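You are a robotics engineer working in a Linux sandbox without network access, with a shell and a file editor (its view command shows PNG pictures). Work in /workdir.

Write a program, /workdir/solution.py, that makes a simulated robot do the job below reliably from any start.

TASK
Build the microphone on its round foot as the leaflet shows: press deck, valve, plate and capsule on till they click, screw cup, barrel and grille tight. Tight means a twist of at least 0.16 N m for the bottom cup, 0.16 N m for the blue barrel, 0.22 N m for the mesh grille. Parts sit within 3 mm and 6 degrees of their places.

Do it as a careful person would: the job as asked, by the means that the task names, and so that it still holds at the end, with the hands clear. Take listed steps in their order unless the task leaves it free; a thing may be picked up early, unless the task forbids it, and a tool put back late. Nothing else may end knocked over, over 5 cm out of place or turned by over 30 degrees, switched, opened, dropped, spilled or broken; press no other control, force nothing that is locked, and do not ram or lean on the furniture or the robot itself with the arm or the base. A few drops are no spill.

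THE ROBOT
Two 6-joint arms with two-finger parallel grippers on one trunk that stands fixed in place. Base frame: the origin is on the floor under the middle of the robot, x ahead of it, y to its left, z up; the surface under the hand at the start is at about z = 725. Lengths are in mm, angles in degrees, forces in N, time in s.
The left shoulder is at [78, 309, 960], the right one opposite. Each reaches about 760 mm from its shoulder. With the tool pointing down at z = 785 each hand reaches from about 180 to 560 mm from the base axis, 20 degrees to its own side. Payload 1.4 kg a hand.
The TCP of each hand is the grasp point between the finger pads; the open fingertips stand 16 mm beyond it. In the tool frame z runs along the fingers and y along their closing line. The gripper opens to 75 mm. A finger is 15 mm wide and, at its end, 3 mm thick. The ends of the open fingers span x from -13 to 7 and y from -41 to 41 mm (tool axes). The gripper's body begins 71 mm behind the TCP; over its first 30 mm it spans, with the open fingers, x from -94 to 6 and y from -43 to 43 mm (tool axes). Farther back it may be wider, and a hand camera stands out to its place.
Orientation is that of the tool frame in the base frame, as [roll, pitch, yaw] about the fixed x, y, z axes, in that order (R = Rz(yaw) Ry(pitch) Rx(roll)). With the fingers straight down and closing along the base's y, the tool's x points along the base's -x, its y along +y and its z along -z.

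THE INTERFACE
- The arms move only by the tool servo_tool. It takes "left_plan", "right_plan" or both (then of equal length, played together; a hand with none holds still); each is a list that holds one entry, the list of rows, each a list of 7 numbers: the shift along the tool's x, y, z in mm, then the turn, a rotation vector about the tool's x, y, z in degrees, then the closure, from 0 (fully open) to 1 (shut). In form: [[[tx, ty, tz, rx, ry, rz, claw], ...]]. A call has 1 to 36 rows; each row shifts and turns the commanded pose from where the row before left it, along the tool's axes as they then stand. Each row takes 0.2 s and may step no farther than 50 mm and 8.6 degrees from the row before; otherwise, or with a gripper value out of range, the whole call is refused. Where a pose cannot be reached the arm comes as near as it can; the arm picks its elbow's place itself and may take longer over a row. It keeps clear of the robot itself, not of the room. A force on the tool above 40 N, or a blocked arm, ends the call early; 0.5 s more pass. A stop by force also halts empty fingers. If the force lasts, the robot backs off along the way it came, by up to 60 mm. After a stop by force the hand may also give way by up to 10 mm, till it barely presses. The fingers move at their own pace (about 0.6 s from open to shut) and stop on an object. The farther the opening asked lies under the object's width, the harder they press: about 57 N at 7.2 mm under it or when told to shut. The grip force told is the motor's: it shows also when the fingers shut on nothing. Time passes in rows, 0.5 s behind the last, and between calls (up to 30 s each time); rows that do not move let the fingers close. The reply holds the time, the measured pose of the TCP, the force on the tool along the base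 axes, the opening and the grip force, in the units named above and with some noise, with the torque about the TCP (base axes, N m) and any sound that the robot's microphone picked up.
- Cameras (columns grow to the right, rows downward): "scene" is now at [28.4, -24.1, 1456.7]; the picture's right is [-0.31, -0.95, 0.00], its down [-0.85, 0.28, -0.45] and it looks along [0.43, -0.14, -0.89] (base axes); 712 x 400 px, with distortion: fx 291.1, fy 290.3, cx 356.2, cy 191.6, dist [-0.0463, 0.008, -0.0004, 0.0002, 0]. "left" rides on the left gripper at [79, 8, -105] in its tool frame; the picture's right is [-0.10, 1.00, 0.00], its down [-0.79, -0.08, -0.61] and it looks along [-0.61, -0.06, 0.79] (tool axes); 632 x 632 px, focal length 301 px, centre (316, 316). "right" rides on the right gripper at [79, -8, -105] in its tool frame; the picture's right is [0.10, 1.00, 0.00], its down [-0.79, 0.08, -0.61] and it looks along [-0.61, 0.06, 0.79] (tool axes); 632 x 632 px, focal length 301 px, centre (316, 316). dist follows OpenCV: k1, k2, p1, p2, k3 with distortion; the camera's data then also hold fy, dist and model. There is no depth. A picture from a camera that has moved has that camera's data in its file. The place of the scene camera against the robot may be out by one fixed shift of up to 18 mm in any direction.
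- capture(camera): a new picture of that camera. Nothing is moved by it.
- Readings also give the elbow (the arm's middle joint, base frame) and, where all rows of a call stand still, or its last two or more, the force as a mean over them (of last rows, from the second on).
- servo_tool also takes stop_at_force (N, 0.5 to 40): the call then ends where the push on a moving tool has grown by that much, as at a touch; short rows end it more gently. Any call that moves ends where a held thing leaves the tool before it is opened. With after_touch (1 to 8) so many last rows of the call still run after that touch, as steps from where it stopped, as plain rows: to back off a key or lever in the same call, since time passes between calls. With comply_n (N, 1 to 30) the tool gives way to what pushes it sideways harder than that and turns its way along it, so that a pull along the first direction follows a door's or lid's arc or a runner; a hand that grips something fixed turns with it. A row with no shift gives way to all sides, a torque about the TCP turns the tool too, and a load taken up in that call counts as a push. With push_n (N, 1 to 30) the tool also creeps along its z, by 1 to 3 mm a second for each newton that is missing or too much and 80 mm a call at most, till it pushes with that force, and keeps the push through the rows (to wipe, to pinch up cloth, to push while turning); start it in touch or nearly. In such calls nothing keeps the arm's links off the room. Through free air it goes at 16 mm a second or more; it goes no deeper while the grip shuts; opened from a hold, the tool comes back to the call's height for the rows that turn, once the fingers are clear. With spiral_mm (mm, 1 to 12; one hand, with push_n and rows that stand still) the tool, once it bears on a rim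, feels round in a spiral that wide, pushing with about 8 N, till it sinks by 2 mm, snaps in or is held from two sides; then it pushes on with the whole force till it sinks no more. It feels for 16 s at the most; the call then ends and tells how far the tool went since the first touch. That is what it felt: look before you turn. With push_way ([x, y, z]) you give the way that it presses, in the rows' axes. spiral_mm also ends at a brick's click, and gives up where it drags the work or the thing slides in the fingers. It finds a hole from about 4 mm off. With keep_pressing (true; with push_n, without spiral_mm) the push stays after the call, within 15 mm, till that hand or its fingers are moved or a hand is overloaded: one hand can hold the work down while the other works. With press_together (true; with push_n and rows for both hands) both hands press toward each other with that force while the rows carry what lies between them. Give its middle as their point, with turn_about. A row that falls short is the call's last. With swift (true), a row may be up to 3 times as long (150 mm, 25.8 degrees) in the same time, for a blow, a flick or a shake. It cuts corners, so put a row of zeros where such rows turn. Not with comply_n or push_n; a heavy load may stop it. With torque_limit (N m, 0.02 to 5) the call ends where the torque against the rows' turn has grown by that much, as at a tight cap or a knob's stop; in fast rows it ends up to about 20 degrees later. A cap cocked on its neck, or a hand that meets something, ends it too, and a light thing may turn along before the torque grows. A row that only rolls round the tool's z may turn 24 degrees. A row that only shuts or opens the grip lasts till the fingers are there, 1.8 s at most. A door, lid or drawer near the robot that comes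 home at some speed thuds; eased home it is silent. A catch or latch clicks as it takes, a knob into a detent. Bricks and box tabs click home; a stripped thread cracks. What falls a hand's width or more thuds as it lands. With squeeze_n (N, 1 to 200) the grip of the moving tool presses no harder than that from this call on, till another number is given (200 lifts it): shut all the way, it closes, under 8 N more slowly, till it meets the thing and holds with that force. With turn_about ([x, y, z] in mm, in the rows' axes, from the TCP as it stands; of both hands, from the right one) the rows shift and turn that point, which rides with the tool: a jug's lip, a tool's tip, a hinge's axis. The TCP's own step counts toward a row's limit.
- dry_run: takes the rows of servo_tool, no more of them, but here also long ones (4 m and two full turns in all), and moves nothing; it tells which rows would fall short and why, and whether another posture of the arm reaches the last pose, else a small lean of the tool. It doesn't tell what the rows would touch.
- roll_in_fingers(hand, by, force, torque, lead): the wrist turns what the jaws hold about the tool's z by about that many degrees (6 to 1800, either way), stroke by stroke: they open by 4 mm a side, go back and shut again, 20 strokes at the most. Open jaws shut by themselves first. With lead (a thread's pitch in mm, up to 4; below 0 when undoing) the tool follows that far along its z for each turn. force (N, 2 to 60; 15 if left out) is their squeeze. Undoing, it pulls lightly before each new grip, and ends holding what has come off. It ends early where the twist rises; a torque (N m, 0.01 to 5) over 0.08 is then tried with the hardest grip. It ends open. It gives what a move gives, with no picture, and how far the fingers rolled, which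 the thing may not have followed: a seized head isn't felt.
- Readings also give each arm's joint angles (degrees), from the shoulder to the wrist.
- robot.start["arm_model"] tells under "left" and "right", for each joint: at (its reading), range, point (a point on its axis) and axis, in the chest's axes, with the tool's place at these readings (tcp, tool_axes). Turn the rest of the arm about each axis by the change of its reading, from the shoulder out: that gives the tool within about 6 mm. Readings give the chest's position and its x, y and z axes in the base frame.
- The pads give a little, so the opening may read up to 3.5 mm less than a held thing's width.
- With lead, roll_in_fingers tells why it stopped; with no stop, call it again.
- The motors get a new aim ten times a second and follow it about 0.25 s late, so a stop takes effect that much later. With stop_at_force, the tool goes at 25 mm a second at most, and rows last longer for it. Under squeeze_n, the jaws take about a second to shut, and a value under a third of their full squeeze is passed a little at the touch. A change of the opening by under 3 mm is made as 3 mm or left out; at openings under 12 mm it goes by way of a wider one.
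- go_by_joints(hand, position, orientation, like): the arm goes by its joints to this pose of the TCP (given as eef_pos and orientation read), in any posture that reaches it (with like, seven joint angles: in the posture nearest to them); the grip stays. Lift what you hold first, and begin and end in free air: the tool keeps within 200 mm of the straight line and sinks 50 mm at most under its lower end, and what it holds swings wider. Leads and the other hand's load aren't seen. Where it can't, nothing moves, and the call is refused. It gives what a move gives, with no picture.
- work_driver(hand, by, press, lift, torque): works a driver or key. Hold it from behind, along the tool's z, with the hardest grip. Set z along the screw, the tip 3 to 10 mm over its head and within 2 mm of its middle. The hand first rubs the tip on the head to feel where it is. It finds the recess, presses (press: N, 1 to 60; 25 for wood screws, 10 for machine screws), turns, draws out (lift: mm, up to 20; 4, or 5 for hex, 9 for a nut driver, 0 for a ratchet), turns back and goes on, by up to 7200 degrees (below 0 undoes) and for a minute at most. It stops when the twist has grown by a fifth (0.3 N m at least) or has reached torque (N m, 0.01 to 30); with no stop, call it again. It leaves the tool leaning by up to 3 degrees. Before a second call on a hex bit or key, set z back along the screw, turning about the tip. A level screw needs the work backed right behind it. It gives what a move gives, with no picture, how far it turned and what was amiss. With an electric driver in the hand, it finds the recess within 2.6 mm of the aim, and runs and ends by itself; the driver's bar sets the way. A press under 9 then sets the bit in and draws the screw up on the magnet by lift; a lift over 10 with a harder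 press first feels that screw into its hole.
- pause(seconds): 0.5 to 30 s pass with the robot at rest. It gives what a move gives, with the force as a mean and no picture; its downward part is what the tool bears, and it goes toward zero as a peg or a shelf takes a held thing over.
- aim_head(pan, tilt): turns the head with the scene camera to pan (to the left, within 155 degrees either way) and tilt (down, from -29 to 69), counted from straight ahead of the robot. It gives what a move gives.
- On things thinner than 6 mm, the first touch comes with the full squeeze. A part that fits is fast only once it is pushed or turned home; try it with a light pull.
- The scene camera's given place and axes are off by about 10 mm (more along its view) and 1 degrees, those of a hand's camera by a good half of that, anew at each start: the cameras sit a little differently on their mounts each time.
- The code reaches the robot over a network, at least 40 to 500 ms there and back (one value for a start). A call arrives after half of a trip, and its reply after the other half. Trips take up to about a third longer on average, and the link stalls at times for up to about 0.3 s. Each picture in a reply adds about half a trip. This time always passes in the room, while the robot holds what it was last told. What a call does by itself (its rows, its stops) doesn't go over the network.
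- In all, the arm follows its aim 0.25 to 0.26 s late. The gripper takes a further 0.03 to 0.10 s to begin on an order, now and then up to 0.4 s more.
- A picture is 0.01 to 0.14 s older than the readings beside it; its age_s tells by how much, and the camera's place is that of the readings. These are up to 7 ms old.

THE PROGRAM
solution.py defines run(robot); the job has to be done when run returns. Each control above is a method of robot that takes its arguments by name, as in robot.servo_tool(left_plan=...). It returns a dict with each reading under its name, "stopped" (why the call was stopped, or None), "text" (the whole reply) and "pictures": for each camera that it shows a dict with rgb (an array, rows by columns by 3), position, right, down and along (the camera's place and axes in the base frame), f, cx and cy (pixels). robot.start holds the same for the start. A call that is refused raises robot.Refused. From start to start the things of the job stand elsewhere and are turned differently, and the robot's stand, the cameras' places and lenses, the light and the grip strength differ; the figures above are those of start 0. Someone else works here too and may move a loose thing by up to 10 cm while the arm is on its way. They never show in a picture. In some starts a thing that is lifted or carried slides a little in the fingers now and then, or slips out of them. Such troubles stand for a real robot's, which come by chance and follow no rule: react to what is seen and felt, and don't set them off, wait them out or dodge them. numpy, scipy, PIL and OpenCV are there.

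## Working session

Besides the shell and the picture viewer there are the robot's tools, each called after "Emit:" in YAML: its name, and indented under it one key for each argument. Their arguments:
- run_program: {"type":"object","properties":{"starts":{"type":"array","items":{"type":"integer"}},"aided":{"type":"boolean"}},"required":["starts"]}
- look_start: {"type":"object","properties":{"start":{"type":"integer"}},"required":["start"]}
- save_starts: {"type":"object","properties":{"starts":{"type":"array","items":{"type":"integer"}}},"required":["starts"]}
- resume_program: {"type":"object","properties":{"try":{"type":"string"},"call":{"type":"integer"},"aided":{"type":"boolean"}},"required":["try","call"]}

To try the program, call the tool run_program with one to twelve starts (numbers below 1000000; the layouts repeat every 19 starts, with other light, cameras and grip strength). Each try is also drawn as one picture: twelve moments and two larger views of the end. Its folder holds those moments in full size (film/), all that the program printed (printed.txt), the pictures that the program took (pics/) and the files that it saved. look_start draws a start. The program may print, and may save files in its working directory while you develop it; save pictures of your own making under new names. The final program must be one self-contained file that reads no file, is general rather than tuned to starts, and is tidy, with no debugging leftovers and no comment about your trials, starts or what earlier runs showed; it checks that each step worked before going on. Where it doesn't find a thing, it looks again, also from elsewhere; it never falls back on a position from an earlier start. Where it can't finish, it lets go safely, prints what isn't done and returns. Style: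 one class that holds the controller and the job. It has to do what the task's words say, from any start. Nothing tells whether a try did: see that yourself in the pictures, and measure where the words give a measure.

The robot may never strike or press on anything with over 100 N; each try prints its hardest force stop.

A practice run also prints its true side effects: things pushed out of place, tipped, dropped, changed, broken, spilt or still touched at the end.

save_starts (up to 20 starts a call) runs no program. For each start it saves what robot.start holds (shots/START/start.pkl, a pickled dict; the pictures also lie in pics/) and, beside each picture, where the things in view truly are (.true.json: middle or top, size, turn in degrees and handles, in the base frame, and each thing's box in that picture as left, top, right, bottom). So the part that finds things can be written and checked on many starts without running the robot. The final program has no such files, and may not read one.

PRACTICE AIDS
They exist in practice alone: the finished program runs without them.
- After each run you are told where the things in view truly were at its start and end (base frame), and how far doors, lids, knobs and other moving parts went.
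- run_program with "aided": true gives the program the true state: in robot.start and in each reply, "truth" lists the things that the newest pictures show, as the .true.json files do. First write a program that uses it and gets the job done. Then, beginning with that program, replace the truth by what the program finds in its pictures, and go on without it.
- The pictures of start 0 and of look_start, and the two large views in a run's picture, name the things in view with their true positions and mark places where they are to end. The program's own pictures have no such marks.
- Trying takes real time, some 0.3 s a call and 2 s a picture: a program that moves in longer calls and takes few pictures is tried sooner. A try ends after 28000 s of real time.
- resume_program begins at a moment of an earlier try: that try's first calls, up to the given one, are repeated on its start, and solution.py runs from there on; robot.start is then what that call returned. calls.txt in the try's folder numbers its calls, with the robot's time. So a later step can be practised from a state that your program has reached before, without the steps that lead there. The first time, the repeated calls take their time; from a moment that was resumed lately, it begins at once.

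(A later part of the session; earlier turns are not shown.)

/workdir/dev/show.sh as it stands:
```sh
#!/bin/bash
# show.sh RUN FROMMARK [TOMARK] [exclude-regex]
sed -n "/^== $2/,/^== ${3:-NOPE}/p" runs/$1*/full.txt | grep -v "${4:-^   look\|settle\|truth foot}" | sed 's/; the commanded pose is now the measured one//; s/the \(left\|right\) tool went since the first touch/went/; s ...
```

```bash
cd /workdir && W=200 dev/show.sh 024_start102 grille_held NOPE "settle\|truth foot" | head -120
```

```text
== grille_held call 769 t 1771.6
 watch right True 0.4s dist 245 slope 13 bearing 91 q [ 0.69 35.89 5.39 71.85 61.16 -19.54]
 look 774 l left 0.91/3/0.0 foot 0.94/2/1.5 cup 0.59/1/0.1 barre 0.66/4/0.2 plate 0.60/10/0.5 capsu 0.55/4/0.1 ring 0.72/7/0.1 grill 0.60/1/0.4
 look 775 r right 0.95/1/0.0 stand 0.83/3/1.2 rack 0.03/1/0.0! foot 0.62/2/0.8 cup 0.88/1/0.1 barre 0.70/2/0.3 plate 0.80/2/0.1 capsu 0.70/5/0.3 ring 0.69/1/0.1 grill 0.53/21/3.2
 look 777 l left 0.91/3/0.0 foot 0.94/3/0.3 cup 0.68/1/0.0 barre 0.68/6/0.2 plate 0.60/9/0.2 ring 0.68/10/0.1 grill 0.59/6/0.5
 look 778 r right 0.95/1/0.0 stand 0.86/1/0.2 rack 0.07/9/0.0! foot 0.62/1/0.2 cup 0.86/1/0.1 barre 0.69/1/0.0 plate 0.78/1/0.0 capsu 0.70/5/0.1 ring 0.68/0/0.0 grill 0.47/73/0.0!
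 look 781 l left 0.90/3/0.0 foot 0.94/3/0.4 cup 0.63/3/0.2 barre 0.65/3/0.2 ring 0.72/1/0.1 grill 0.60/4/0.3
 look 782 r right 0.95/1/0.0 stand 0.83/1/0.1 rack 0.07/5/0.0! foot 0.63/2/0.1 cup 0.84/2/0.1 barre 0.70/1/0.0 plate 0.62/6/0.1 ring 0.70/1/0.0 grill 0.44/43/0.0!
 rel dipped grille [-0.07 0.71 16.83] tilt [ 0.04 -0.78] t 1811.8 F [-0.9 1.7 0.2] [-0.01, -0.03, 0.01] w 45.6
 SLIDE grille [ 2.08 -2.63 1.34] [-1.81 -2.12 -0.03]
 look 787 l left 0.90/3/0.0 foot 0.93/2/0.3 cup 0.65/1/0.1 barre 0.63/1/0.1 ring 0.72/0/0.0 grill 0.57/2/1.0 grill 0.57/30/0.0!
 look 788 r right 0.95/1/0.0 stand 0.84/1/0.1 rack 0.05/2/0.0! foot 0.62/3/0.2 cup 0.87/2/0.1 barre 0.76/10/0.2 ring 0.70/1/0.0 grill 0.47/31/0.0!
 rel entered grille [ 0.26 -0.83 9.56] tilt [ 0.32 -3.18] t 1814.3 F [ 2.5 -4. 0.2] [0.05, 0.0, 0.01] w 45.6
== grille_in call 788 t 1814.3
 rel pre-wiggle grille [ 0.52 -3.06 7.39] tilt [-0.26 0.86] t 1821.8 F [ 0.2 -1.1 6. ] [0.13, 0.07, 0.0] w 45.6
 rel wiggled grille [ 0.17 -3.13 7.16] tilt [-0.14 0.86] t 1826.5 F [ 1.2 -1.4 8.1] [0.15, 0.09, -0.03] w 45.6
 rel stroke 149 lag 1.4 grille [ 0.13 -1.64 8.17] tilt [0.44 0.27] t 1833.4 F [ 2.7 -4.8 9.5] [-0.01, -0.04, 0.08] w 45.6
 grip l (59,) 58.6 0.1 t 1836.3
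 grip l (0,) 46.3 54.4 t 1843.8
 rel stroke 149 lag 1.6 grille [ 0.32 -1.43 4.2 ] tilt [0.68 0.01] t 1851.0 F [ 1.4 -4.5 8.1] [-0.02, -0.29, 0.07] w 46.0
 grip l (59,) 59.0 0.0 t 1854.0
 grip l (0,) 45.8 54.6 t 1863.1
 rel stroke 149 lag 1.5 grille [ 1.22 -1.5 3.35] tilt [ 0.18 -0.03] t 1870.3 F [ 2. -4.4 8.9] [0.17, -0.08, 0.04] w 45.5
 grip l (59,) 58.5 0.1 t 1873.2
 grip l (0,) 46.1 55.1 t 1882.5
 rel stroke 149 lag 1.9 grille [ 0.62 -0.69 2.95] tilt [ 0.72 -0.14] t 1891.0 F [ 0.2 -3. 7.6] [-0.18, -0.46, 0.11] w 45.8
 grip l (59,) 58.8 0.1 t 1893.7
 grip l (0,) 46.4 55.1 t 1903.0
 rel stroke 149 lag 1.4 grille [ 0.92 -1.02 2.84] tilt [ 0.5 -0.3] t 1911.5 F [ 1.9 -5.7 8.7] [0.17, -0.17, 0.09] w 46.0
 grip l (59,) 59.0 0.0 t 1914.1
 grip l (0,) 45.5 54.8 t 1921.6
 rel stroke 149 lag 1.2 grille [ 1.42 -1.12 3.19] tilt [ 0.04 -0.27] t 1928.9 F [ 2. -5.7 8.8] [0.26, -0.04, 0.08] w 45.4
 grip l (59,) 59.4 0.1 t 1931.5
 grip l (0,) 46.3 54.7 t 1940.6
 rel stroke 149 lag 1.8 grille [ 1.5 -0.71 1.69] tilt [ 0.47 -0.43] t 1947.9 F [ 2.7 -5.2 8.8] [0.02, -0.3, 0.07] w 45.9
 grip l (59,) 58.9 0.1 t 1950.5
 grip l (0,) 45.8 55.0 t 1961.0
 rel stroke 142 lag 1.4 grille [ 1. -1.95 1.92] tilt [-0.1 -0.19] t 1968.1 F [ 2.6 -5.8 9.3] [0.16, 0.02, 0.05] w 45.4
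 grip l (59,) 59.4 0.0 t 1970.7
 grip l (0,) 46.3 55.1 t 1979.7
 ! 848 servo_tool 1984.8 {'row12': 'the torque grew by the amount asked'}
 rel stroke 60 lag 0.0 grille [ 1.34 -3.3 1.09] tilt [0.73 0.66] t 1984.8 F [ 4.9 -3.6 4.3] [0.08, 0.14, -0.35] w 45.6
 truth grille [277.0, -28.0, 915.0] yaw -128.0 tilt 0 [882.0, 948.0] {} | est [273.04 -38.11 916.51] tilt 0.6
 grip l (59,) 58.6 0.0 t 1987.5
 look 852 l left 0.83/1/0.0 winds 0.88/1/0.3 foot 0.93/1/0.3 cup 0.51/4/0.1 barre 0.61/31/0.0! ring 0.65/2/0.2
 look 853 r right 0.91/0/0.0 stand 0.81/8/0.8 rack 0.05/2/0.0! foot 0.63/1/0.3 cup 0.87/1/0.0 barre 0.87/2/0.2 ring 0.78/3/0.2
 grip l (0,) 46.1 54.5 t 1997.1
 rel lean 14 grille [ 2.15 -2.7 1.19] tilt [-0.51 0.95] t 1998.9 F [ 2.5 -3.7 18.6] [0.47, 0.3, -0.16] w 46.1
 twist 2 J6 -71.7 lag 2.2 F [ 3.7 -4.3 17.7] [0.64, 0.39, 0.03] foot -114.0 [277.0, -28.0] rel 347.0
 twist 3 J6 -71.7 lag 3.1 F [ 2.2 -3.7 17.4] [0.71, 0.51, 0.19] foot -114.0 [277.0, -28.0] rel 347.0
 twist 4 J6 -71.4 lag 3.9 F [ 2. -3.9 17.3] [0.81, 0.61, 0.33] foot -114.0 [277.0, -28.0] rel 347.0
 twist 5 J6 -70.9 lag 4.4 F [ 1.6 -3.6 15.5] [0.81, 0.62, 0.34] foot -115.0 [277.0, -28.0] rel 348.0
 twist 6 J6 -70.1 lag 4.6 F [ 0.6 -3.2 16.5] [0.8, 0.63, 0.35] foot -115.0 [277.0, -28.0] rel 347.0
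 twist 7 J6 -69.2 lag 4.7 F [ 1.6 -4. 15.9] [0.79, 0.63, 0.37] foot -115.0 [277.0, -29.0] rel 347.0
 twist 8 J6 -67.9 lag 4.4 F [ 0.9 -3.3 15.4] [0.85, 0.59, 0.35] foot -115.0 [276.0, -29.0] rel 347.0
 twist 9 J6 -66.7 lag 4.2 F [ 0.5 -3.5 16.5] [0.93, 0.44, 0.24] foot -116.0 [275.0, -29.0] rel 346.0
 ! 867 servo_tool 2015.0 {'row4': 'the torque grew by the amount asked'}
 rel stroke 8 lag 0.0 grille [-0.13 -5.38 0.68] tilt [1.1 0.84] t 2015.0 F [ 5.2 -3.8 5.2] [0.28, 0.25, -0.32] w 45.2
 truth grille [275.0, -29.0, 915.0] yaw -136.0 tilt 0 [882.0, 948.0] {} | est [271.43 -38.82 916.09] tilt 1.0
 grip l (59,) 59.3 0.1 t 2017.7
 look 871 l left 0.84/0/0.0 stand 0.33/11/0.0! winds 0.90/0/0.5 foot 0.91/1/2.1 cup 0.53/2/0.1 barre 0.65/21/1.0 ring 0.74/7/0.7
 look 872 r right 0.91/0/0.0 stand 0.81/3/0.3 rack 0.04/2/0.0! foot 0.60/1/0.7 cup 0.86/1/0.0 barre 0.86/2/0.2 ring 0.77/2/0.1
 grip l (0,) 45.6 54.8 t 2025.9
 rel lean 14 grille [ 2.14 -1.9 0.93] tilt [-0.52 0.57] t 2027.8 F [ 1.8 -1.5 16. ] [0.4, 0.29, -0.14] w 45.6
 twist 2 J6 -83.8 lag 2.3 F [ 0.6 -1.2 15.9] [0.4, 0.39, 0.13] foot -116.0 [275.0, -29.0] rel 341.0
 twist 3 J6 -83.7 lag 3.2 F [ 1.4 -3.2 17. ] [0.49, 0.42, 0.23] foot -116.0 [275.0, -29.0] rel 341.0
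 twist 4 J6 -83.1 lag 3.6 F [ 0.7 -2.9 15.7] [0.64, 0.59, 0.28] foot -116.0 [275.0, -29.0] rel 341.0
 twist 5 J6 -82.8 lag 4.2 F [ 2. -3.7 16.6] [0.78, 0.7, 0.36] foot -117.0 [275.0, -29.0] rel 342.0
 twist 6 J6 -82.2 lag 4.7 F [ 2.4 -3.1 16.3] [0.77, 0.74, 0.31] foot -117.0 [275.0, -29.0] rel 342.0
 twist 7 J6 -81.1 lag 4.5 F [ 1.8 -4.2 15.7] [0.77, 0.68, 0.33] foot -118.0 [274.0, -29.0] rel 342.0
 twist 8 J6 -79.7 lag 4.2 F [ 2.1 -4.6 16.5] [0.83, 0.61, 0.26] foot -119.0 [273.0, -30.0] rel 341.0
 twist 9 J6 -78.5 lag 4.0 F [ 1.1 -3.9 16.8] [0.84, 0.57, 0.23] foot -120.0 [271.0, -30.0] rel 341.0
 ! 885 servo_tool 2043.9 {'row4': 'the torque grew by the amount asked'}
 rel stroke 5 lag 0.0 grille [-2.11 -7.06 0.71] tilt [2.04 1.18] t 2043.9 F [ 4.1 -3.6 4.4] [0.35, 0.29, -0.33] w 45.2
 truth grille [271.0, -30.0, 915.0] yaw -142.0 tilt 0 [882.0, 948.0] {} | est [268.07 -40.59 916.09] tilt 2.0
 grip l (59,) 59.1 0.1 t 2046.5
 look 889 l left 0.90/0/0.0 winds 0.84/1/1.0 foot 0.91/1/3.5 cup 0.75/0/0.1 barre 0.67/26/0.0! ring 0.74/1/0.3
 look 890 r right 0.93/0/0.0 stand 0.82/1/0.1 rack 0.05/3/0.0! foot 0.59/1/0.7 cup 0.86/1/0.1 barre 0.87/2/0.2 ring 0.79/1/0.1
 grip l (0,) 45.5 55.1 t 2055.0
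 rel lean 14 grille [ 0.65 -2.68 1.52] tilt [-0.25 0.66] t 2056.8 F [ 2.3 -0.1 15.9] [0.54, 0.67, -0.18] w 45.5
 twist 2 J6 -98.6 lag 2.3 F [ 1.2 0. 16.2] [0.53, 0.54, 0.09] foot -120.0 [272.0, -30.0] rel 339.0
 twist 3 J6 -98.6 lag 3.3 F [ 1. -1.1 16.5] [0.44, 0.57, 0.18] foot -120.0 [272.0, -30.0] rel 339.0
 twist 4 J6 -98.4 lag 4.1 F [ 0.3 -1. 15. ] [0.47, 0.55, 0.35] foot -120.0 [272.0, -30.0] rel 339.0
 twist 5 J6 -97.6 lag 4.3 F [ 2.4 -1.7 16.4] [0.63, 0.73, 0.38] foot -120.0 [271.0, -30.0] rel 338.0
 twist 6 J6 -96.8 lag 4.5 F [ 2.5 -4.7 16.6] [0.71, 0.82, 0.38] foot -120.0 [271.0, -30.0] rel 337.0
 twist 7 J6 -95.7 lag 4.4 F [ 1.6 -3.9 15.6] [0.69, 0.72, 0.34] foot -121.0 [270.0, -31.0] rel 337.0
 twist 8 J6 -94.5 lag 4.2 F [ 1.2 -3.6 15.6] [0.8, 0.72, 0.26] foot -122.0 [269.0, -31.0] rel 337.0
 twist 9 J6 -93.4 lag 4.1 F [ 0.9 -2.8 16.7] [0.77, 0.67, 0.28] foot -123.0 [268.0, -32.0] rel 337.0
 ! 903 servo_tool 2073.1 {'row4': 'the torque grew by the amount asked'}
 rel stroke 3 lag 0.0 grille [-2.28 -6.74 1.48] tilt [1.79 1.24] t 2073.1 F [ 4.9 -3.9 4.4] [0.56, 0.48, -0.29] w 45.4
 truth grille [268.0, -31.0, 915.0] yaw -148.0 tilt 0 [882.0, 948.0] {} | est [265.62 -42.42 916.87] tilt 1.9
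 grip l (59,) 59.4 0.0 t 2075.6
 look 907 l left 0.91/0/0.0 winds 0.73/1/1.6 foot 0.92/1/2.5 cup 0.54/2/0.2 barre 0.68/6/0.5 ring 0.80/1/0.2
 look 908 r right 0.95/1/0.0 stand 0.83/1/0.1 rack 0.05/5/0.0! foot 0.59/1/0.4 cup 0.87/1/0.1 barre 0.85/4/0.2 ring 0.78/1/0.1
 grip l (0,) 46.3 55.0 t 2084.0
 rel lean 14 grille [ 0.43 -3.68 0.98] tilt [-0.37 0.76] t 2085.8 F [ 2.4 -0.1 15.9] [0.41, 0.46, -0.11] w 46.3
 twist 2 J6 -108.3 lag 2.2 F [ 1.1 -2. 16.6] [0.5, 0.6, 0.04] foot -123.0 [269.0, -31.0] rel 336.0
 twist 3 J6 -108.2 lag 3.1 F [ 1.8 -1.9 16.3] [0.51, 0.68, 0.14] foot -123.0 [269.0, -31.0] rel 336.0
 twist 4 J6 -107.7 lag 3.5 F [ 0.8 -2.4 15.7] [0.41, 0.61, 0.31] foot -123.0 [269.0, -31.0] rel 336.0
 twist 5 J6 -107.1 lag 4.0 F [ 2.3 -2.1 15. ] [0.49, 0.71, 0.36] foot -123.0 [269.0, -31.0] rel 336.0
 twist 6 J6 -106.7 lag 4.6 F [ 2. -1.2 16.2] [0.53, 0.83, 0.36] foot -123.0 [269.0, -31.0] rel 335.0
 twist 7 J6 -105.9 lag 4.8 F [ 2.8 -3.4 15.7] [0.62, 0.86, 0.36] foot -124.0 [269.0, -31.0] rel 336.0
 twist 8 J6 -104.0 lag 3.9 F [ 3.1 -3.5 15.3] [0.67, 0.81, 0.26] foot -125.0 [267.0, -32.0] rel 335.0
 twist 9 J6 -102.7 lag 3.6 F [ 0.9 -2.3 15.6] [0.64, 0.76, 0.22] foot -127.0 [266.0, -33.0] rel 336.0
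 ! 921 servo_tool 2101.8 {'row4': 'the torque grew by the amount asked'}
 rel stroke 4 lag 0.0 grille [-2.11 -7.05 -0.16] tilt [1.84 0.99] t 2101.8 F [ 3.7 -4.2 3.9] [0.38, 0.13, -0.35] w 45.8
 truth grille [266.0, -33.0, 915.0] yaw -150.0 tilt 0 [882.0, 948.0] {} | est [264.14 -43.98 915.23] tilt 1.8
 grip l (59,) 58.8 0.0 t 2104.6
 look 925 l left 0.91/0/0.0 winds 0.76/1/1.4 foot 0.92/1/3.3 cup 0.66/1/0.1 barre 0.70/42/0.0! ring 0.79/2/0.5
 look 926 r right 0.95/1/0.0 stand 0.84/1/0.0 rack 0.07/8/0.0! foot 0.58/2/0.8 cup 0.88/0/0.0 barre 0.83/3/0.2 ring 0.78/1/0.0
 grip l (0,) 46.1 55.4 t 2114.6
 rel lean 14 grille [ 1.42 -2.73 0.75] tilt [-0.57 0.51] t 2116.4 F [ 0.9 -0.2 15.1] [0.41, 0.51, -0.1] w 46.1
 twist 2 J6 -109.3 lag 2.2 F [ 0.6 0.3 15.7] [0.34, 0.48, 0.17] foot -127.0 [266.0, -33.0] rel 339.0
 twist 3 J6 -109.1 lag 3.0 F [ 0.6 -1.2 17.2] [0.36, 0.52, 0.25] foot -127.0 [266.0, -33.0] rel 339.0
 twist 4 J6 -108.5 lag 3.4 F [ 1.4 -2.5 16.1] [0.4, 0.58, 0.32] foot -127.0 [266.0, -33.0] rel 338.0
 twist 5 J6 -108.3 lag 4.2 F [ 1.7 -2. 16.9] [0.47, 0.76, 0.35] foot -127.0 [266.0, -33.0] rel 338.0
 twist 6 J6 -107.4 lag 4.3 F [ 3.1 -3.1 16.4] [0.54, 0.82, 0.36] foot -127.0 [266.0, -33.0] rel 337.0
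 twist 7 J6 -106.6 lag 4.5 F [ 1.5 -3. 15.9] [0.55, 0.89, 0.33] foot -127.0 [266.0, -33.0] rel 337.0
 twist 8 J6 -105.6 lag 4.5 F [ 2.9 -3.6 15.6] [0.58, 0.85, 0.33] foot -127.0 [265.0, -34.0] rel 336.0
 twist 9 J6 -104.1 lag 4.0 F [ 0.9 -3.6 14.8] [0.71, 0.75, 0.2] foot -129.0 [264.0, -35.0] rel 336.0
```

```bash
cd /workdir && W=200 dev/show.sh 024_start103 ring_done NOPE "settle\|truth foot" | head -90
```

```text
== ring_done call 691 t 1366.3
 plan grille 2.1s right rank 0 slant -90 steep 0 open 69 cost 12 -> LIE 260,-187
 look 693 r right 0.84/1/0.0 winds 0.88/5/0.9 foot 0.65/5/0.8 grill 0.50/0/0.9
 look 695 r right 0.84/1/0.0 winds 0.88/6/0.7 foot 0.69/5/0.8 grill 0.50/1/0.1
 grip r (0, 200) 45.8 59.5 t 1387.6
 look 701 r right 0.79/16/0.0 winds 0.88/4/0.7 foot 0.65/2/0.3 grill 0.52/1/1.1
 look 703 r right 0.82/14/0.0 winds 0.92/4/0.8 rack 0.07/7/0.0! foot 0.45/0/0.0! grill 0.43/3/0.6
 grip r (63,) 62.8 0.0 t 1405.1
 look 710 r right 0.79/1/0.0 winds 0.93/24/2.5 rack 0.26/3/0.0! foot 0.71/7/1.2 grill 0.18/28/0.0!
 reconsider grille True was 0.00 rival [0.3 0.39] shift [52.8 8.36 0.11] turn 175
 plan grille 4.4s left rank 1 slant -52 steep 42 open 53 cost 137 -> up 260,120
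 look 714 l left 0.68/3/0.0 rack 0.09/2/0.0! grill 0.58/15/3.0
 reconsider grille True was 0.58 rival [0.16 0.67] shift [ 2.92 -113.82 3.87] turn 17
 plan grille 2.5s right rank 0 slant -75 steep 1 open 69 cost 14 -> LIE 260,-187
 look 718 r right 0.89/1/0.0 winds 0.89/24/2.6 grill 0.12/14/0.0!
 reconsider grille True was 0.00 rival [0.22 0.47] shift [ 0.59 102.26 -5.84] turn 159
 plan grille 2.4s right rank 0 slant -38 steep 46 open 69 cost 25 -> up 260,-220
 look 720 r right 0.73/1/0.0 winds 0.61/8/1.3 foot 0.69/5/1.1 grill 0.43/5/1.4
 look 722 r right 0.65/4/0.0 winds 0.58/5/1.0 foot 0.80/0/0.2
 reconsider grille True was 0.00 rival [0.19 0.45] shift [97.41 90.88 14.21] turn 9
 plan grille 2.1s right rank 0 slant 52 steep 39 open 69 cost 29 -> up 260,-220
 look 724 r right 0.94/0/0.0 foot 0.80/7/1.4 grill 0.06/5/0.0!
 reconsider grille False was 0.00 rival [0.09 0.26] shift [0. 0. 0.] turn 0
Trouble: the grille isn't where it was.
TROUBLE 724 RuntimeError("the grille isn't where it was") lose:1554 < sight:1547 < approach:1560 < fetch:2028
== trouble724 call 724 t 1467.2
 found gril27
 plan grille 1.7s right rank 0 slant -38 steep 51 open 69 cost 27 -> up 260,-220
 look 732 r right 0.77/1/0.0 winds 0.53/8/1.1 foot 0.73/2/0.6 grill 0.59/10/1.8
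 look 734 r right 0.59/1/0.0! winds 0.50/1/0.4
 reconsider grille False was 0.00 rival [0.13 0.39] shift [0. 0. 0.] turn 0
Trouble: the grille isn't where it was.
TROUBLE 734 RuntimeError("the grille isn't where it was") lose:1554 < sight:1547 < approach:1563 < fetch:2028
== trouble734 call 734 t 1492.9
 found gril29 E12
 plan grille 2.8s left rank 1 slant -52 steep 37 open 53 cost 131 -> up 260,120
 SLIDE grille [0.19 1.26 1.53] [-1.87 -0. -1.05]
 look 744 l left 0.76/1/0.0 rack 0.09/6/0.0! grill 0.46/14/4.8
 look 746 l left 0.79/1/0.0 rack 0.15/24/0.0! grill 0.52/11/3.3
 grip l (0, 200) 45.4 59.7 t 1536.3
 look 755 l left 0.64/2/0.0 rack 0.08/7/0.0! grill 0.57/3/1.8
 look 757 l left 0.84/6/0.0 stand 0.81/3/1.0 foot 0.75/1/0.4 rack 0.04/1/0.0! grill 0.49/3/0.4
 grip l (63,) 63.3 0.1 t 1558.1
 SLIDE grille [-4.6 -6.2 -5.57] [-3.33 1.72 -0. ]
 look 763 l left 0.94/2/0.0 stand 0.78/3/0.8 foot 0.77/1/0.3 rack 0.05/2/0.0! grill 0.75/70/0.0!
 plan grille 2.9s right rank 0 slant 0 steep 4 open 69 cost 34 fit
 SLIDE grille [-1.22 8.82 2.35] [ 0.85 -1.32 0.05]
 look 767 r right 0.91/1/0.0 foot 0.85/2/0.3 stand 0.74/4/0.5 grill 0.39/17/4.6
 look 769 r right 0.93/1/0.0 foot 0.85/5/0.7 grill 0.52/11/1.5
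 grip r (0, 200) 45.2 59.9 t 1586.4
 look 774 r right 0.82/5/0.0 foot 0.86/3/0.6 stand 0.77/2/0.3 grill 0.50/16/6.7
 truth grille [260.0, 120.0, 815.0] yaw -162.0 tilt 179 [782.0, 848.0] {} | est [257.37 121.04 819.29] tilt 3.6
== grille_held call 774 t 1588.6
 watch left True 1.1s dist 306 slope -7 bearing -91 q [-15.25 2.17 51.05 26.04 -48.04 69.4 ]
 look 779 l left 0.59/8/0.0! stand 0.84/4/1.3 rack 0.13/69/0.0! winds 0.75/5/0.9 foot 0.74/4/1.2 cup 0.77/3/0.2 barre 0.66/1/0.1 plate 0.65/3/0.1 capsu 0.73/1/0.1 ring 0.66/2/0.2
 look 780 r right 0.73/7/0.0 rack 0.16/5/0.0! stand 0.72/6/1.8 foot 0.90/5/1.2 cup 0.62/3/0.1 barre 0.65/20/0.7 plate 0.59/2/0.1 capsu 0.65/8/0.2 ring 0.75/2/0.1 grill 0.49/1/0.5
Trouble: the grille doesn't lie right in the fingers.
TROUBLE 780 RuntimeError("the grille doesn't lie right in the fingers") bring:1725 < bring:2239 < mount:1907 < persist:2082
== trouble780 call 780 t 1601.7
CRASH recover:2249 < persist:2086 < resume:2256 < job:2295 < run:2286 KeyError('too many troubles')
> last mark ['trouble780'] 1601.7 MB 542 cpu 293
```

```bash
cd /workdir && W=200 dev/show.sh 024_start102 grille_held NOPE "settle\|truth foot\|twist [2-4679]" | tail -n +95 | head -90; sed -n 1,60p src/a_geo.py
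```

```text
 look 944 l left 0.90/0/0.0 winds 0.76/1/1.0 foot 0.92/1/2.5 cup 0.64/1/0.2 barre 0.68/2/0.4 ring 0.72/4/0.2
 look 945 r right 0.95/1/0.0 stand 0.85/1/0.0 rack 0.08/5/0.0! foot 0.59/3/0.6 cup 0.86/1/0.1 barre 0.83/4/0.2 ring 0.76/1/0.0
 grip l (0,) 45.6 54.8 t 2143.1
 rel lean 14 grille [ 1.23 -2.96 0.96] tilt [-0.38 0.72] t 2144.6 F [ 2.6 -0.5 16.6] [0.29, 0.37, -0.08] w 45.6
 twist 5 J6 -108.8 lag 4.0 F [ 1.6 -3. 16.4] [0.54, 0.67, 0.35] foot -129.0 [264.0, -35.0] rel 336.0
 twist 8 J6 -106.2 lag 4.3 F [ 1.8 -4.1 15.7] [0.7, 0.72, 0.31] foot -131.0 [262.0, -36.0] rel 335.0
 ! 958 servo_tool 2160.7 {'row4': 'the torque grew by the amount asked'}
 rel stroke 5 lag 0.0 grille [ 0.1 -3.93 0.52] tilt [1.41 0.46] t 2160.7 F [ 3.8 -2.6 2.4] [0.12, 0.02, -0.35] w 45.4
 truth grille [264.0, -33.0, 915.0] yaw -161.0 tilt 0 [882.0, 948.0] {} | est [261.27 -44.85 915.92] tilt 1.2
 grip l (59,) 59.4 0.1 t 2163.1
 look 962 l left 0.88/0/0.0 winds 0.77/1/1.6 foot 0.92/1/1.3 cup 0.62/3/0.2 barre 0.69/31/0.0! ring 0.63/5/0.4
 look 963 r right 0.95/1/0.0 stand 0.85/1/0.1 rack 0.04/2/0.0! foot 0.59/3/0.1 cup 0.89/0/0.0 barre 0.83/4/0.2 ring 0.80/2/0.0
 grip l (0,) 46.4 55.2 t 2171.4
 rel lean 14 grille [ 0.41 -3.95 2.27] tilt [-0.45 0.89] t 2173.0 F [ 1.7 -1. 15.3] [0.29, 0.49, -0.15] w 46.3
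 twist 5 J6 -110.3 lag 4.1 F [ 3.2 -2.8 14.8] [0.36, 0.83, 0.32] foot -137.0 [264.0, -33.0] rel 337.0
 twist 8 J6 -107.6 lag 4.5 F [ 2.6 -3.7 15.4] [0.37, 0.93, 0.32] foot -138.0 [264.0, -34.0] rel 337.0
 ! 976 servo_tool 2189.5 {'row4': 'the torque grew by the amount asked'}
 rel stroke 8 lag 0.0 grille [-0.11 -5.37 1.71] tilt [1.67 0.74] t 2189.5 F [ 4.1 -3.7 3.8] [0.33, 0.19, -0.31] w 45.2
 truth grille [263.0, -33.0, 915.0] yaw -163.0 tilt 0 [882.0, 948.0] {} | est [260.93 -44.8 917.1 ] tilt 1.5
 grip l (59,) 59.3 0.1 t 2192.1
 look 980 l left 0.90/0/0.0 winds 0.78/1/1.1 foot 0.92/1/0.6 cup 0.62/1/0.2 barre 0.70/42/0.0! ring 0.78/1/0.4
 look 981 r right 0.95/0/0.0 stand 0.85/1/0.1 rack 0.05/3/0.0! foot 0.59/3/0.4 cup 0.88/0/0.0 barre 0.83/4/0.2 ring 0.79/0/0.0
 grip l (0,) 46.4 55.0 t 2201.8
 rel lean 14 grille [ 1.29 -3.21 2.46] tilt [-0.7 0.77] t 2203.4 F [ 1.5 -0.9 15.3] [0.36, 0.42, -0.15] w 46.4
 twist 5 J6 -107.6 lag 4.0 F [ 2.4 -0.5 15.7] [0.37, 0.8, 0.3] foot -138.0 [263.0, -34.0] rel 336.0
 twist 8 J6 -105.4 lag 4.8 F [ 3.4 -2.8 14.6] [0.41, 0.94, 0.34] foot -139.0 [263.0, -34.0] rel 335.0
 ! 995 servo_tool 2219.9 {'row4': 'the torque grew by the amount asked'}
 rel stroke 7 lag 0.0 grille [-0.07 -4.94 0.92] tilt [1.7 0.5] t 2219.9 F [ 3.5 -3.2 3.4] [0.23, 0.07, -0.36] w 45.2
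 truth grille [263.0, -33.0, 915.0] yaw -167.0 tilt 0 [882.0, 948.0] {} | est [260.25 -44.83 916.31] tilt 1.5
 grip l (59,) 59.1 0.1 t 2222.6
 look 999 l left 0.89/0/0.0 winds 0.75/1/1.7 foot 0.93/1/0.6 cup 0.61/2/0.2 barre 0.68/18/0.9 ring 0.73/3/0.2
 look 1000 r right 0.95/0/0.0 stand 0.85/1/0.0 rack 0.05/1/0.0! foot 0.58/3/0.3 cup 0.89/0/0.1 barre 0.83/4/0.2 ring 0.81/0/0.0
 grip l (0,) 46.5 55.6 t 2230.8
 rel lean 14 grille [ 0.79 -3.5 1.93] tilt [-0.55 0.81] t 2232.4 F [ 2.9 -1.4 17.2] [0.43, 0.46, -0.13] w 46.5
 twist 5 J6 -106.5 lag 4.1 F [ 2.3 -1.5 15.8] [0.4, 0.76, 0.34] foot -142.0 [263.0, -33.0] rel 336.0
 twist 8 J6 -103.8 lag 4.4 F [ 2. -1.5 15.5] [0.55, 0.88, 0.38] foot -143.0 [263.0, -34.0] rel 335.0
 ! 1013 servo_tool 2249.0 {'row4': 'the torque grew by the amount asked'}
 rel stroke 10 lag 0.0 grille [ 0.5 -5.27 0.62] tilt [1.82 0.73] t 2249.0 F [ 2.4 -0.9 3.1] [0.05, -0.11, -0.22] w 45.2
 truth grille [262.0, -34.0, 915.0] yaw -170.0 tilt 0 [882.0, 948.0] {} | est [260.49 -44.59 916. ] tilt 1.7
 grip l (59,) 59.1 0.0 t 2251.6
 look 1017 l left 0.91/1/0.0 winds 0.74/1/1.4 foot 0.92/1/1.6 cup 0.65/0/0.0 barre 0.67/11/0.7 ring 0.74/6/0.4
 look 1018 r right 0.95/0/0.0 stand 0.83/1/0.1 rack 0.04/2/0.0! foot 0.59/4/0.6 cup 0.88/1/0.1 barre 0.85/3/0.2 ring 0.81/1/0.0
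 grip l (0,) 46.4 54.8 t 2260.1
 rel lean 14 grille [ 0.76 -3.24 1.11] tilt [-0.55 0.65] t 2261.9 F [ 2.5 -1.2 15.1] [0.38, 0.54, -0.14] w 46.4
 twist 5 J6 -108.0 lag 4.2 F [ 1.6 -0.4 16.1] [0.35, 0.64, 0.38] foot -144.0 [262.0, -34.0] rel 334.0
 grip l (59,) 59.3 0.0 t 2273.2
 look 1030 l left 0.92/0/0.0 winds 0.81/1/1.9 stand 0.59/0/0.5 foot 0.92/1/0.1 cup 0.73/0/0.0 barre 0.70/29/0.0! ring 0.67/3/0.5 grill 0.45/6/3.5
 look 1031 r right 0.95/1/0.0 stand 0.85/1/0.0 rack 0.08/8/0.0! foot 0.60/4/0.1 cup 0.89/1/0.0 barre 0.82/4/0.1 ring 0.78/1/0.0 grill 0.50/26/0.0!
 rel left grille [-0.16 -0.84 2.97] tilt [-0.36 -0.43] t 2275.5
 truth grille [262.0, -34.0, 915.0] yaw -170.0 tilt 0 [882.0, 948.0] {} | est [258.01 -41.77 918.34] tilt 0.7
== grille_left call 1031 t 2275.5
Trouble: the grille isn't home.
TROUBLE 1031 RuntimeError("the grille isn't home") confirm:1895 < confirm:2240 < mount:1923 < persist:2082
== trouble1031 call 1031 t 2275.5
 look 1033 l left 0.95/2/0.0 foot 0.93/3/1.0 winds 0.86/3/0.8 stand 0.70/1/0.2 grill 0.46/2/0.5
 look 1035 l left 0.95/2/0.0 foot 0.92/1/0.3 winds 0.75/0/0.1 grill 0.49/1/0.4
 grip l (0, 200) 45.6 54.9 t 2298.4
 rel pre-wiggle grille [-0.35 -1.67 3.17] tilt [-0.05 0.35] t 2301.6 F [ 0.8 -2.9 9.1] [0.19, -0.03, -0.02] w 45.6
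 rel wiggled grille [-0.59 -1.52 3.02] tilt [0. 0.34] t 2306.2 F [ 1.4 -2.4 7.5] [0.17, -0.05, -0.04] w 45.6
 ! 1046 servo_tool 2309.2 {'row4': 'the torque grew by the amount asked'}
 rel stroke 7 lag 0.0 grille [ 0.72 -1.18 4.2 ] tilt [ 0.52 -0.19] t 2309.2 F [ 2.6 -2.6 2.7] [-0.06, -0.16, -0.32] w 45.4
 truth grille [263.0, -33.0, 915.0] yaw -173.0 tilt 0 [882.0, 948.0] {} | est [259.28 -41.9 919.58] tilt 0.3
 grip l (59,) 59.4 0.0 t 2311.8
 look 1050 l left 0.93/0/0.0 winds 0.77/0/0.5 foot 0.92/2/2.1 cup 0.67/1/0.1 barre 0.66/22/0.8 ring 0.74/7/0.3
 look 1051 r right 0.95/0/0.0 stand 0.85/1/0.1 rack 0.08/6/0.0! foot 0.59/3/0.1 cup 0.88/0/0.1 barre 0.84/4/0.2 ring 0.61/1/0.1
 grip l (0,) 45.8 54.8 t 2319.6
 rel lean 14 grille [-1.29 -1.38 3.57] tilt [0.01 0.52] t 2321.2 F [ 2. -1.1 15.8] [0.16, 0.25, -0.03] w 45.8
 twist 5 J6 -109.6 lag 3.3 F [ 0. -2. 14.9] [0.37, 0.45, 0.31] foot -148.0 [263.0, -33.0] rel 335.0
 grip l (59,) 58.8 0.2 t 2333.8
 look 1064 l left 0.93/1/0.0 winds 0.70/1/1.4 foot 0.91/1/0.3 cup 0.74/0/0.1 barre 0.68/12/0.7 ring 0.72/5/0.3 grill 0.55/4/2.9
 look 1065 r right 0.95/1/0.0 stand 0.86/2/0.2 rack 0.06/4/0.0! foot 0.60/5/0.2 cup 0.90/0/0.0 barre 0.83/4/0.1 ring 0.63/1/0.0 grill 0.46/28/0.0!
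 rel left grille [-0.25 -0.64 3.65] tilt [-0.53 -0.57] t 2336.0
 truth grille [263.0, -33.0, 915.0] yaw -174.0 tilt 0 [882.0, 948.0] {} | est [259.3 -40. 919.01] tilt 0.9
== grille_left call 1065 t 2336.0
Trouble: the grille isn't home.
TROUBLE 1065 RuntimeError("the grille isn't home") confirm:1895 < confirm:2240 < mount:1923 < persist:2082
== trouble1065 call 1065 t 2336.0
 look 1067 l left 0.94/1/0.0 foot 0.92/2/0.7 winds 0.87/3/0.9 stand 0.92/0/0.1 grill 0.48/7/1.3
 look 1069 l left 0.95/1/0.0 foot 0.92/0/0.2 winds 0.75/0/0.3 grill 0.46/2/0.5
 grip l (0, 200) 45.4 55.1 t 2354.7
 rel pre-wiggle grille [-0.45 -1.25 3.33] tilt [-0.2 0.18] t 2357.9 F [ 0. -1.1 7.6] [0.21, -0.18, 0.02] w 45.4
 rel wiggled grille [-0.46 -1.24 3.32] tilt [-0.2 0.18] t 2362.5 F [ 1.3 -1.2 8.4] [0.09, -0.21, 0.02] w 45.4
 ! 1077 servo_tool 2365.4 {'row4': 'the torque grew by the amount asked'}
 rel stroke 4 lag 0.0 grille [-1.11 -2.13 4.71] tilt [ 0.6 -0.09] t 2365.4 F [ 2.8 -3.3 3.2] [0.08, -0.12, -0.36] w 45.2
 truth grille [264.0, -32.0, 915.0] yaw -176.0 tilt 0 [882.0, 948.0] {} | est [259.15 -41.22 920.07] tilt 0.3
 grip l (59,) 59.3 0.1 t 2367.9
 look 1081 l left 0.94/0/0.0 winds 0.70/1/0.8 foot 0.92/1/1.8 cup 0.72/0/0.1 barre 0.63/6/0.4 ring 0.83/1/0.2
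 look 1082 r right 0.95/0/0.0 stand 0.85/1/0.1 rack 0.06/9/0.0! foot 0.58/3/0.2 cup 0.85/0/0.1 barre 0.84/4/0.2 ring 0.61/1/0.0
 grip l (0,) 45.8 55.0 t 2376.3
 rel lean 14 grille [-0.4 -0.62 3.48] tilt [0.17 0.31] t 2378.0 F [ 0. 0.7 15.3] [0.18, 0.27, -0.1] w 45.8
"""Builds the valve microphone on its round foot, as the leaflet shows.

The hand cameras find the parts by fitting edge models of them. The same fits feed a Kalman filter
that learns how far the arms and cameras truly are from their readings. Grasps and paths are
searched against the same models. Lengths are in mm, angles in degrees, forces in N.
"""
import re
from contextlib import suppress
from functools import lru_cache
from types import SimpleNamespace as Record

import cv2
import numpy as np
from scipy.spatial import ConvexHull
from scipy.spatial.distance import cdist
from scipy.spatial.transform import Rotation

HANDS = ("left", "right")
OTHER = {"left": "right", "right": "left"}
UP = np.array([0.0, 0.0, 1.0])
DOWN = np.diag([-1.0, 1.0, -1.0])
RAD = np.pi / 180
TABLE_Z = 725.0


# ---------------------------------------------------------------- geometry

def length(v):
    return np.linalg.norm(v, axis=-1)


def unit(v):
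    return v / (length(v)[..., None] + 1e-12)


def skew(v):
    return np.array([[0, -v[2], v[1]], [v[2], 0, -v[0]], [-v[1], v[0], 0]])


def turn(axis, degrees):
    K = skew(np.eye(3)["xyz".index(axis)] if isinstance(axis, str) else unit(axis))
    angle = np.asarray(degrees, float)[..., None, None] * RAD
    return np.eye(3) + np.sin(angle) * K + (1 - np.cos(angle)) * (K @ K)


def frame(R=np.eye(3), p=(0, 0, 0)):
    T = np.zeros(np.broadcast_shapes(np.shape(R)[:-2], np.shape(p)[:-1]) + (4, 4))
    T[..., :3, :3], T[..., :3, 3], T[..., 3, 3] = R, p, 1
    return T


def rise(height):
    return frame(p=np.multiply.outer(height, UP))


def spin(degrees):
    return frame(turn("z", degrees))


def inv(T):
```

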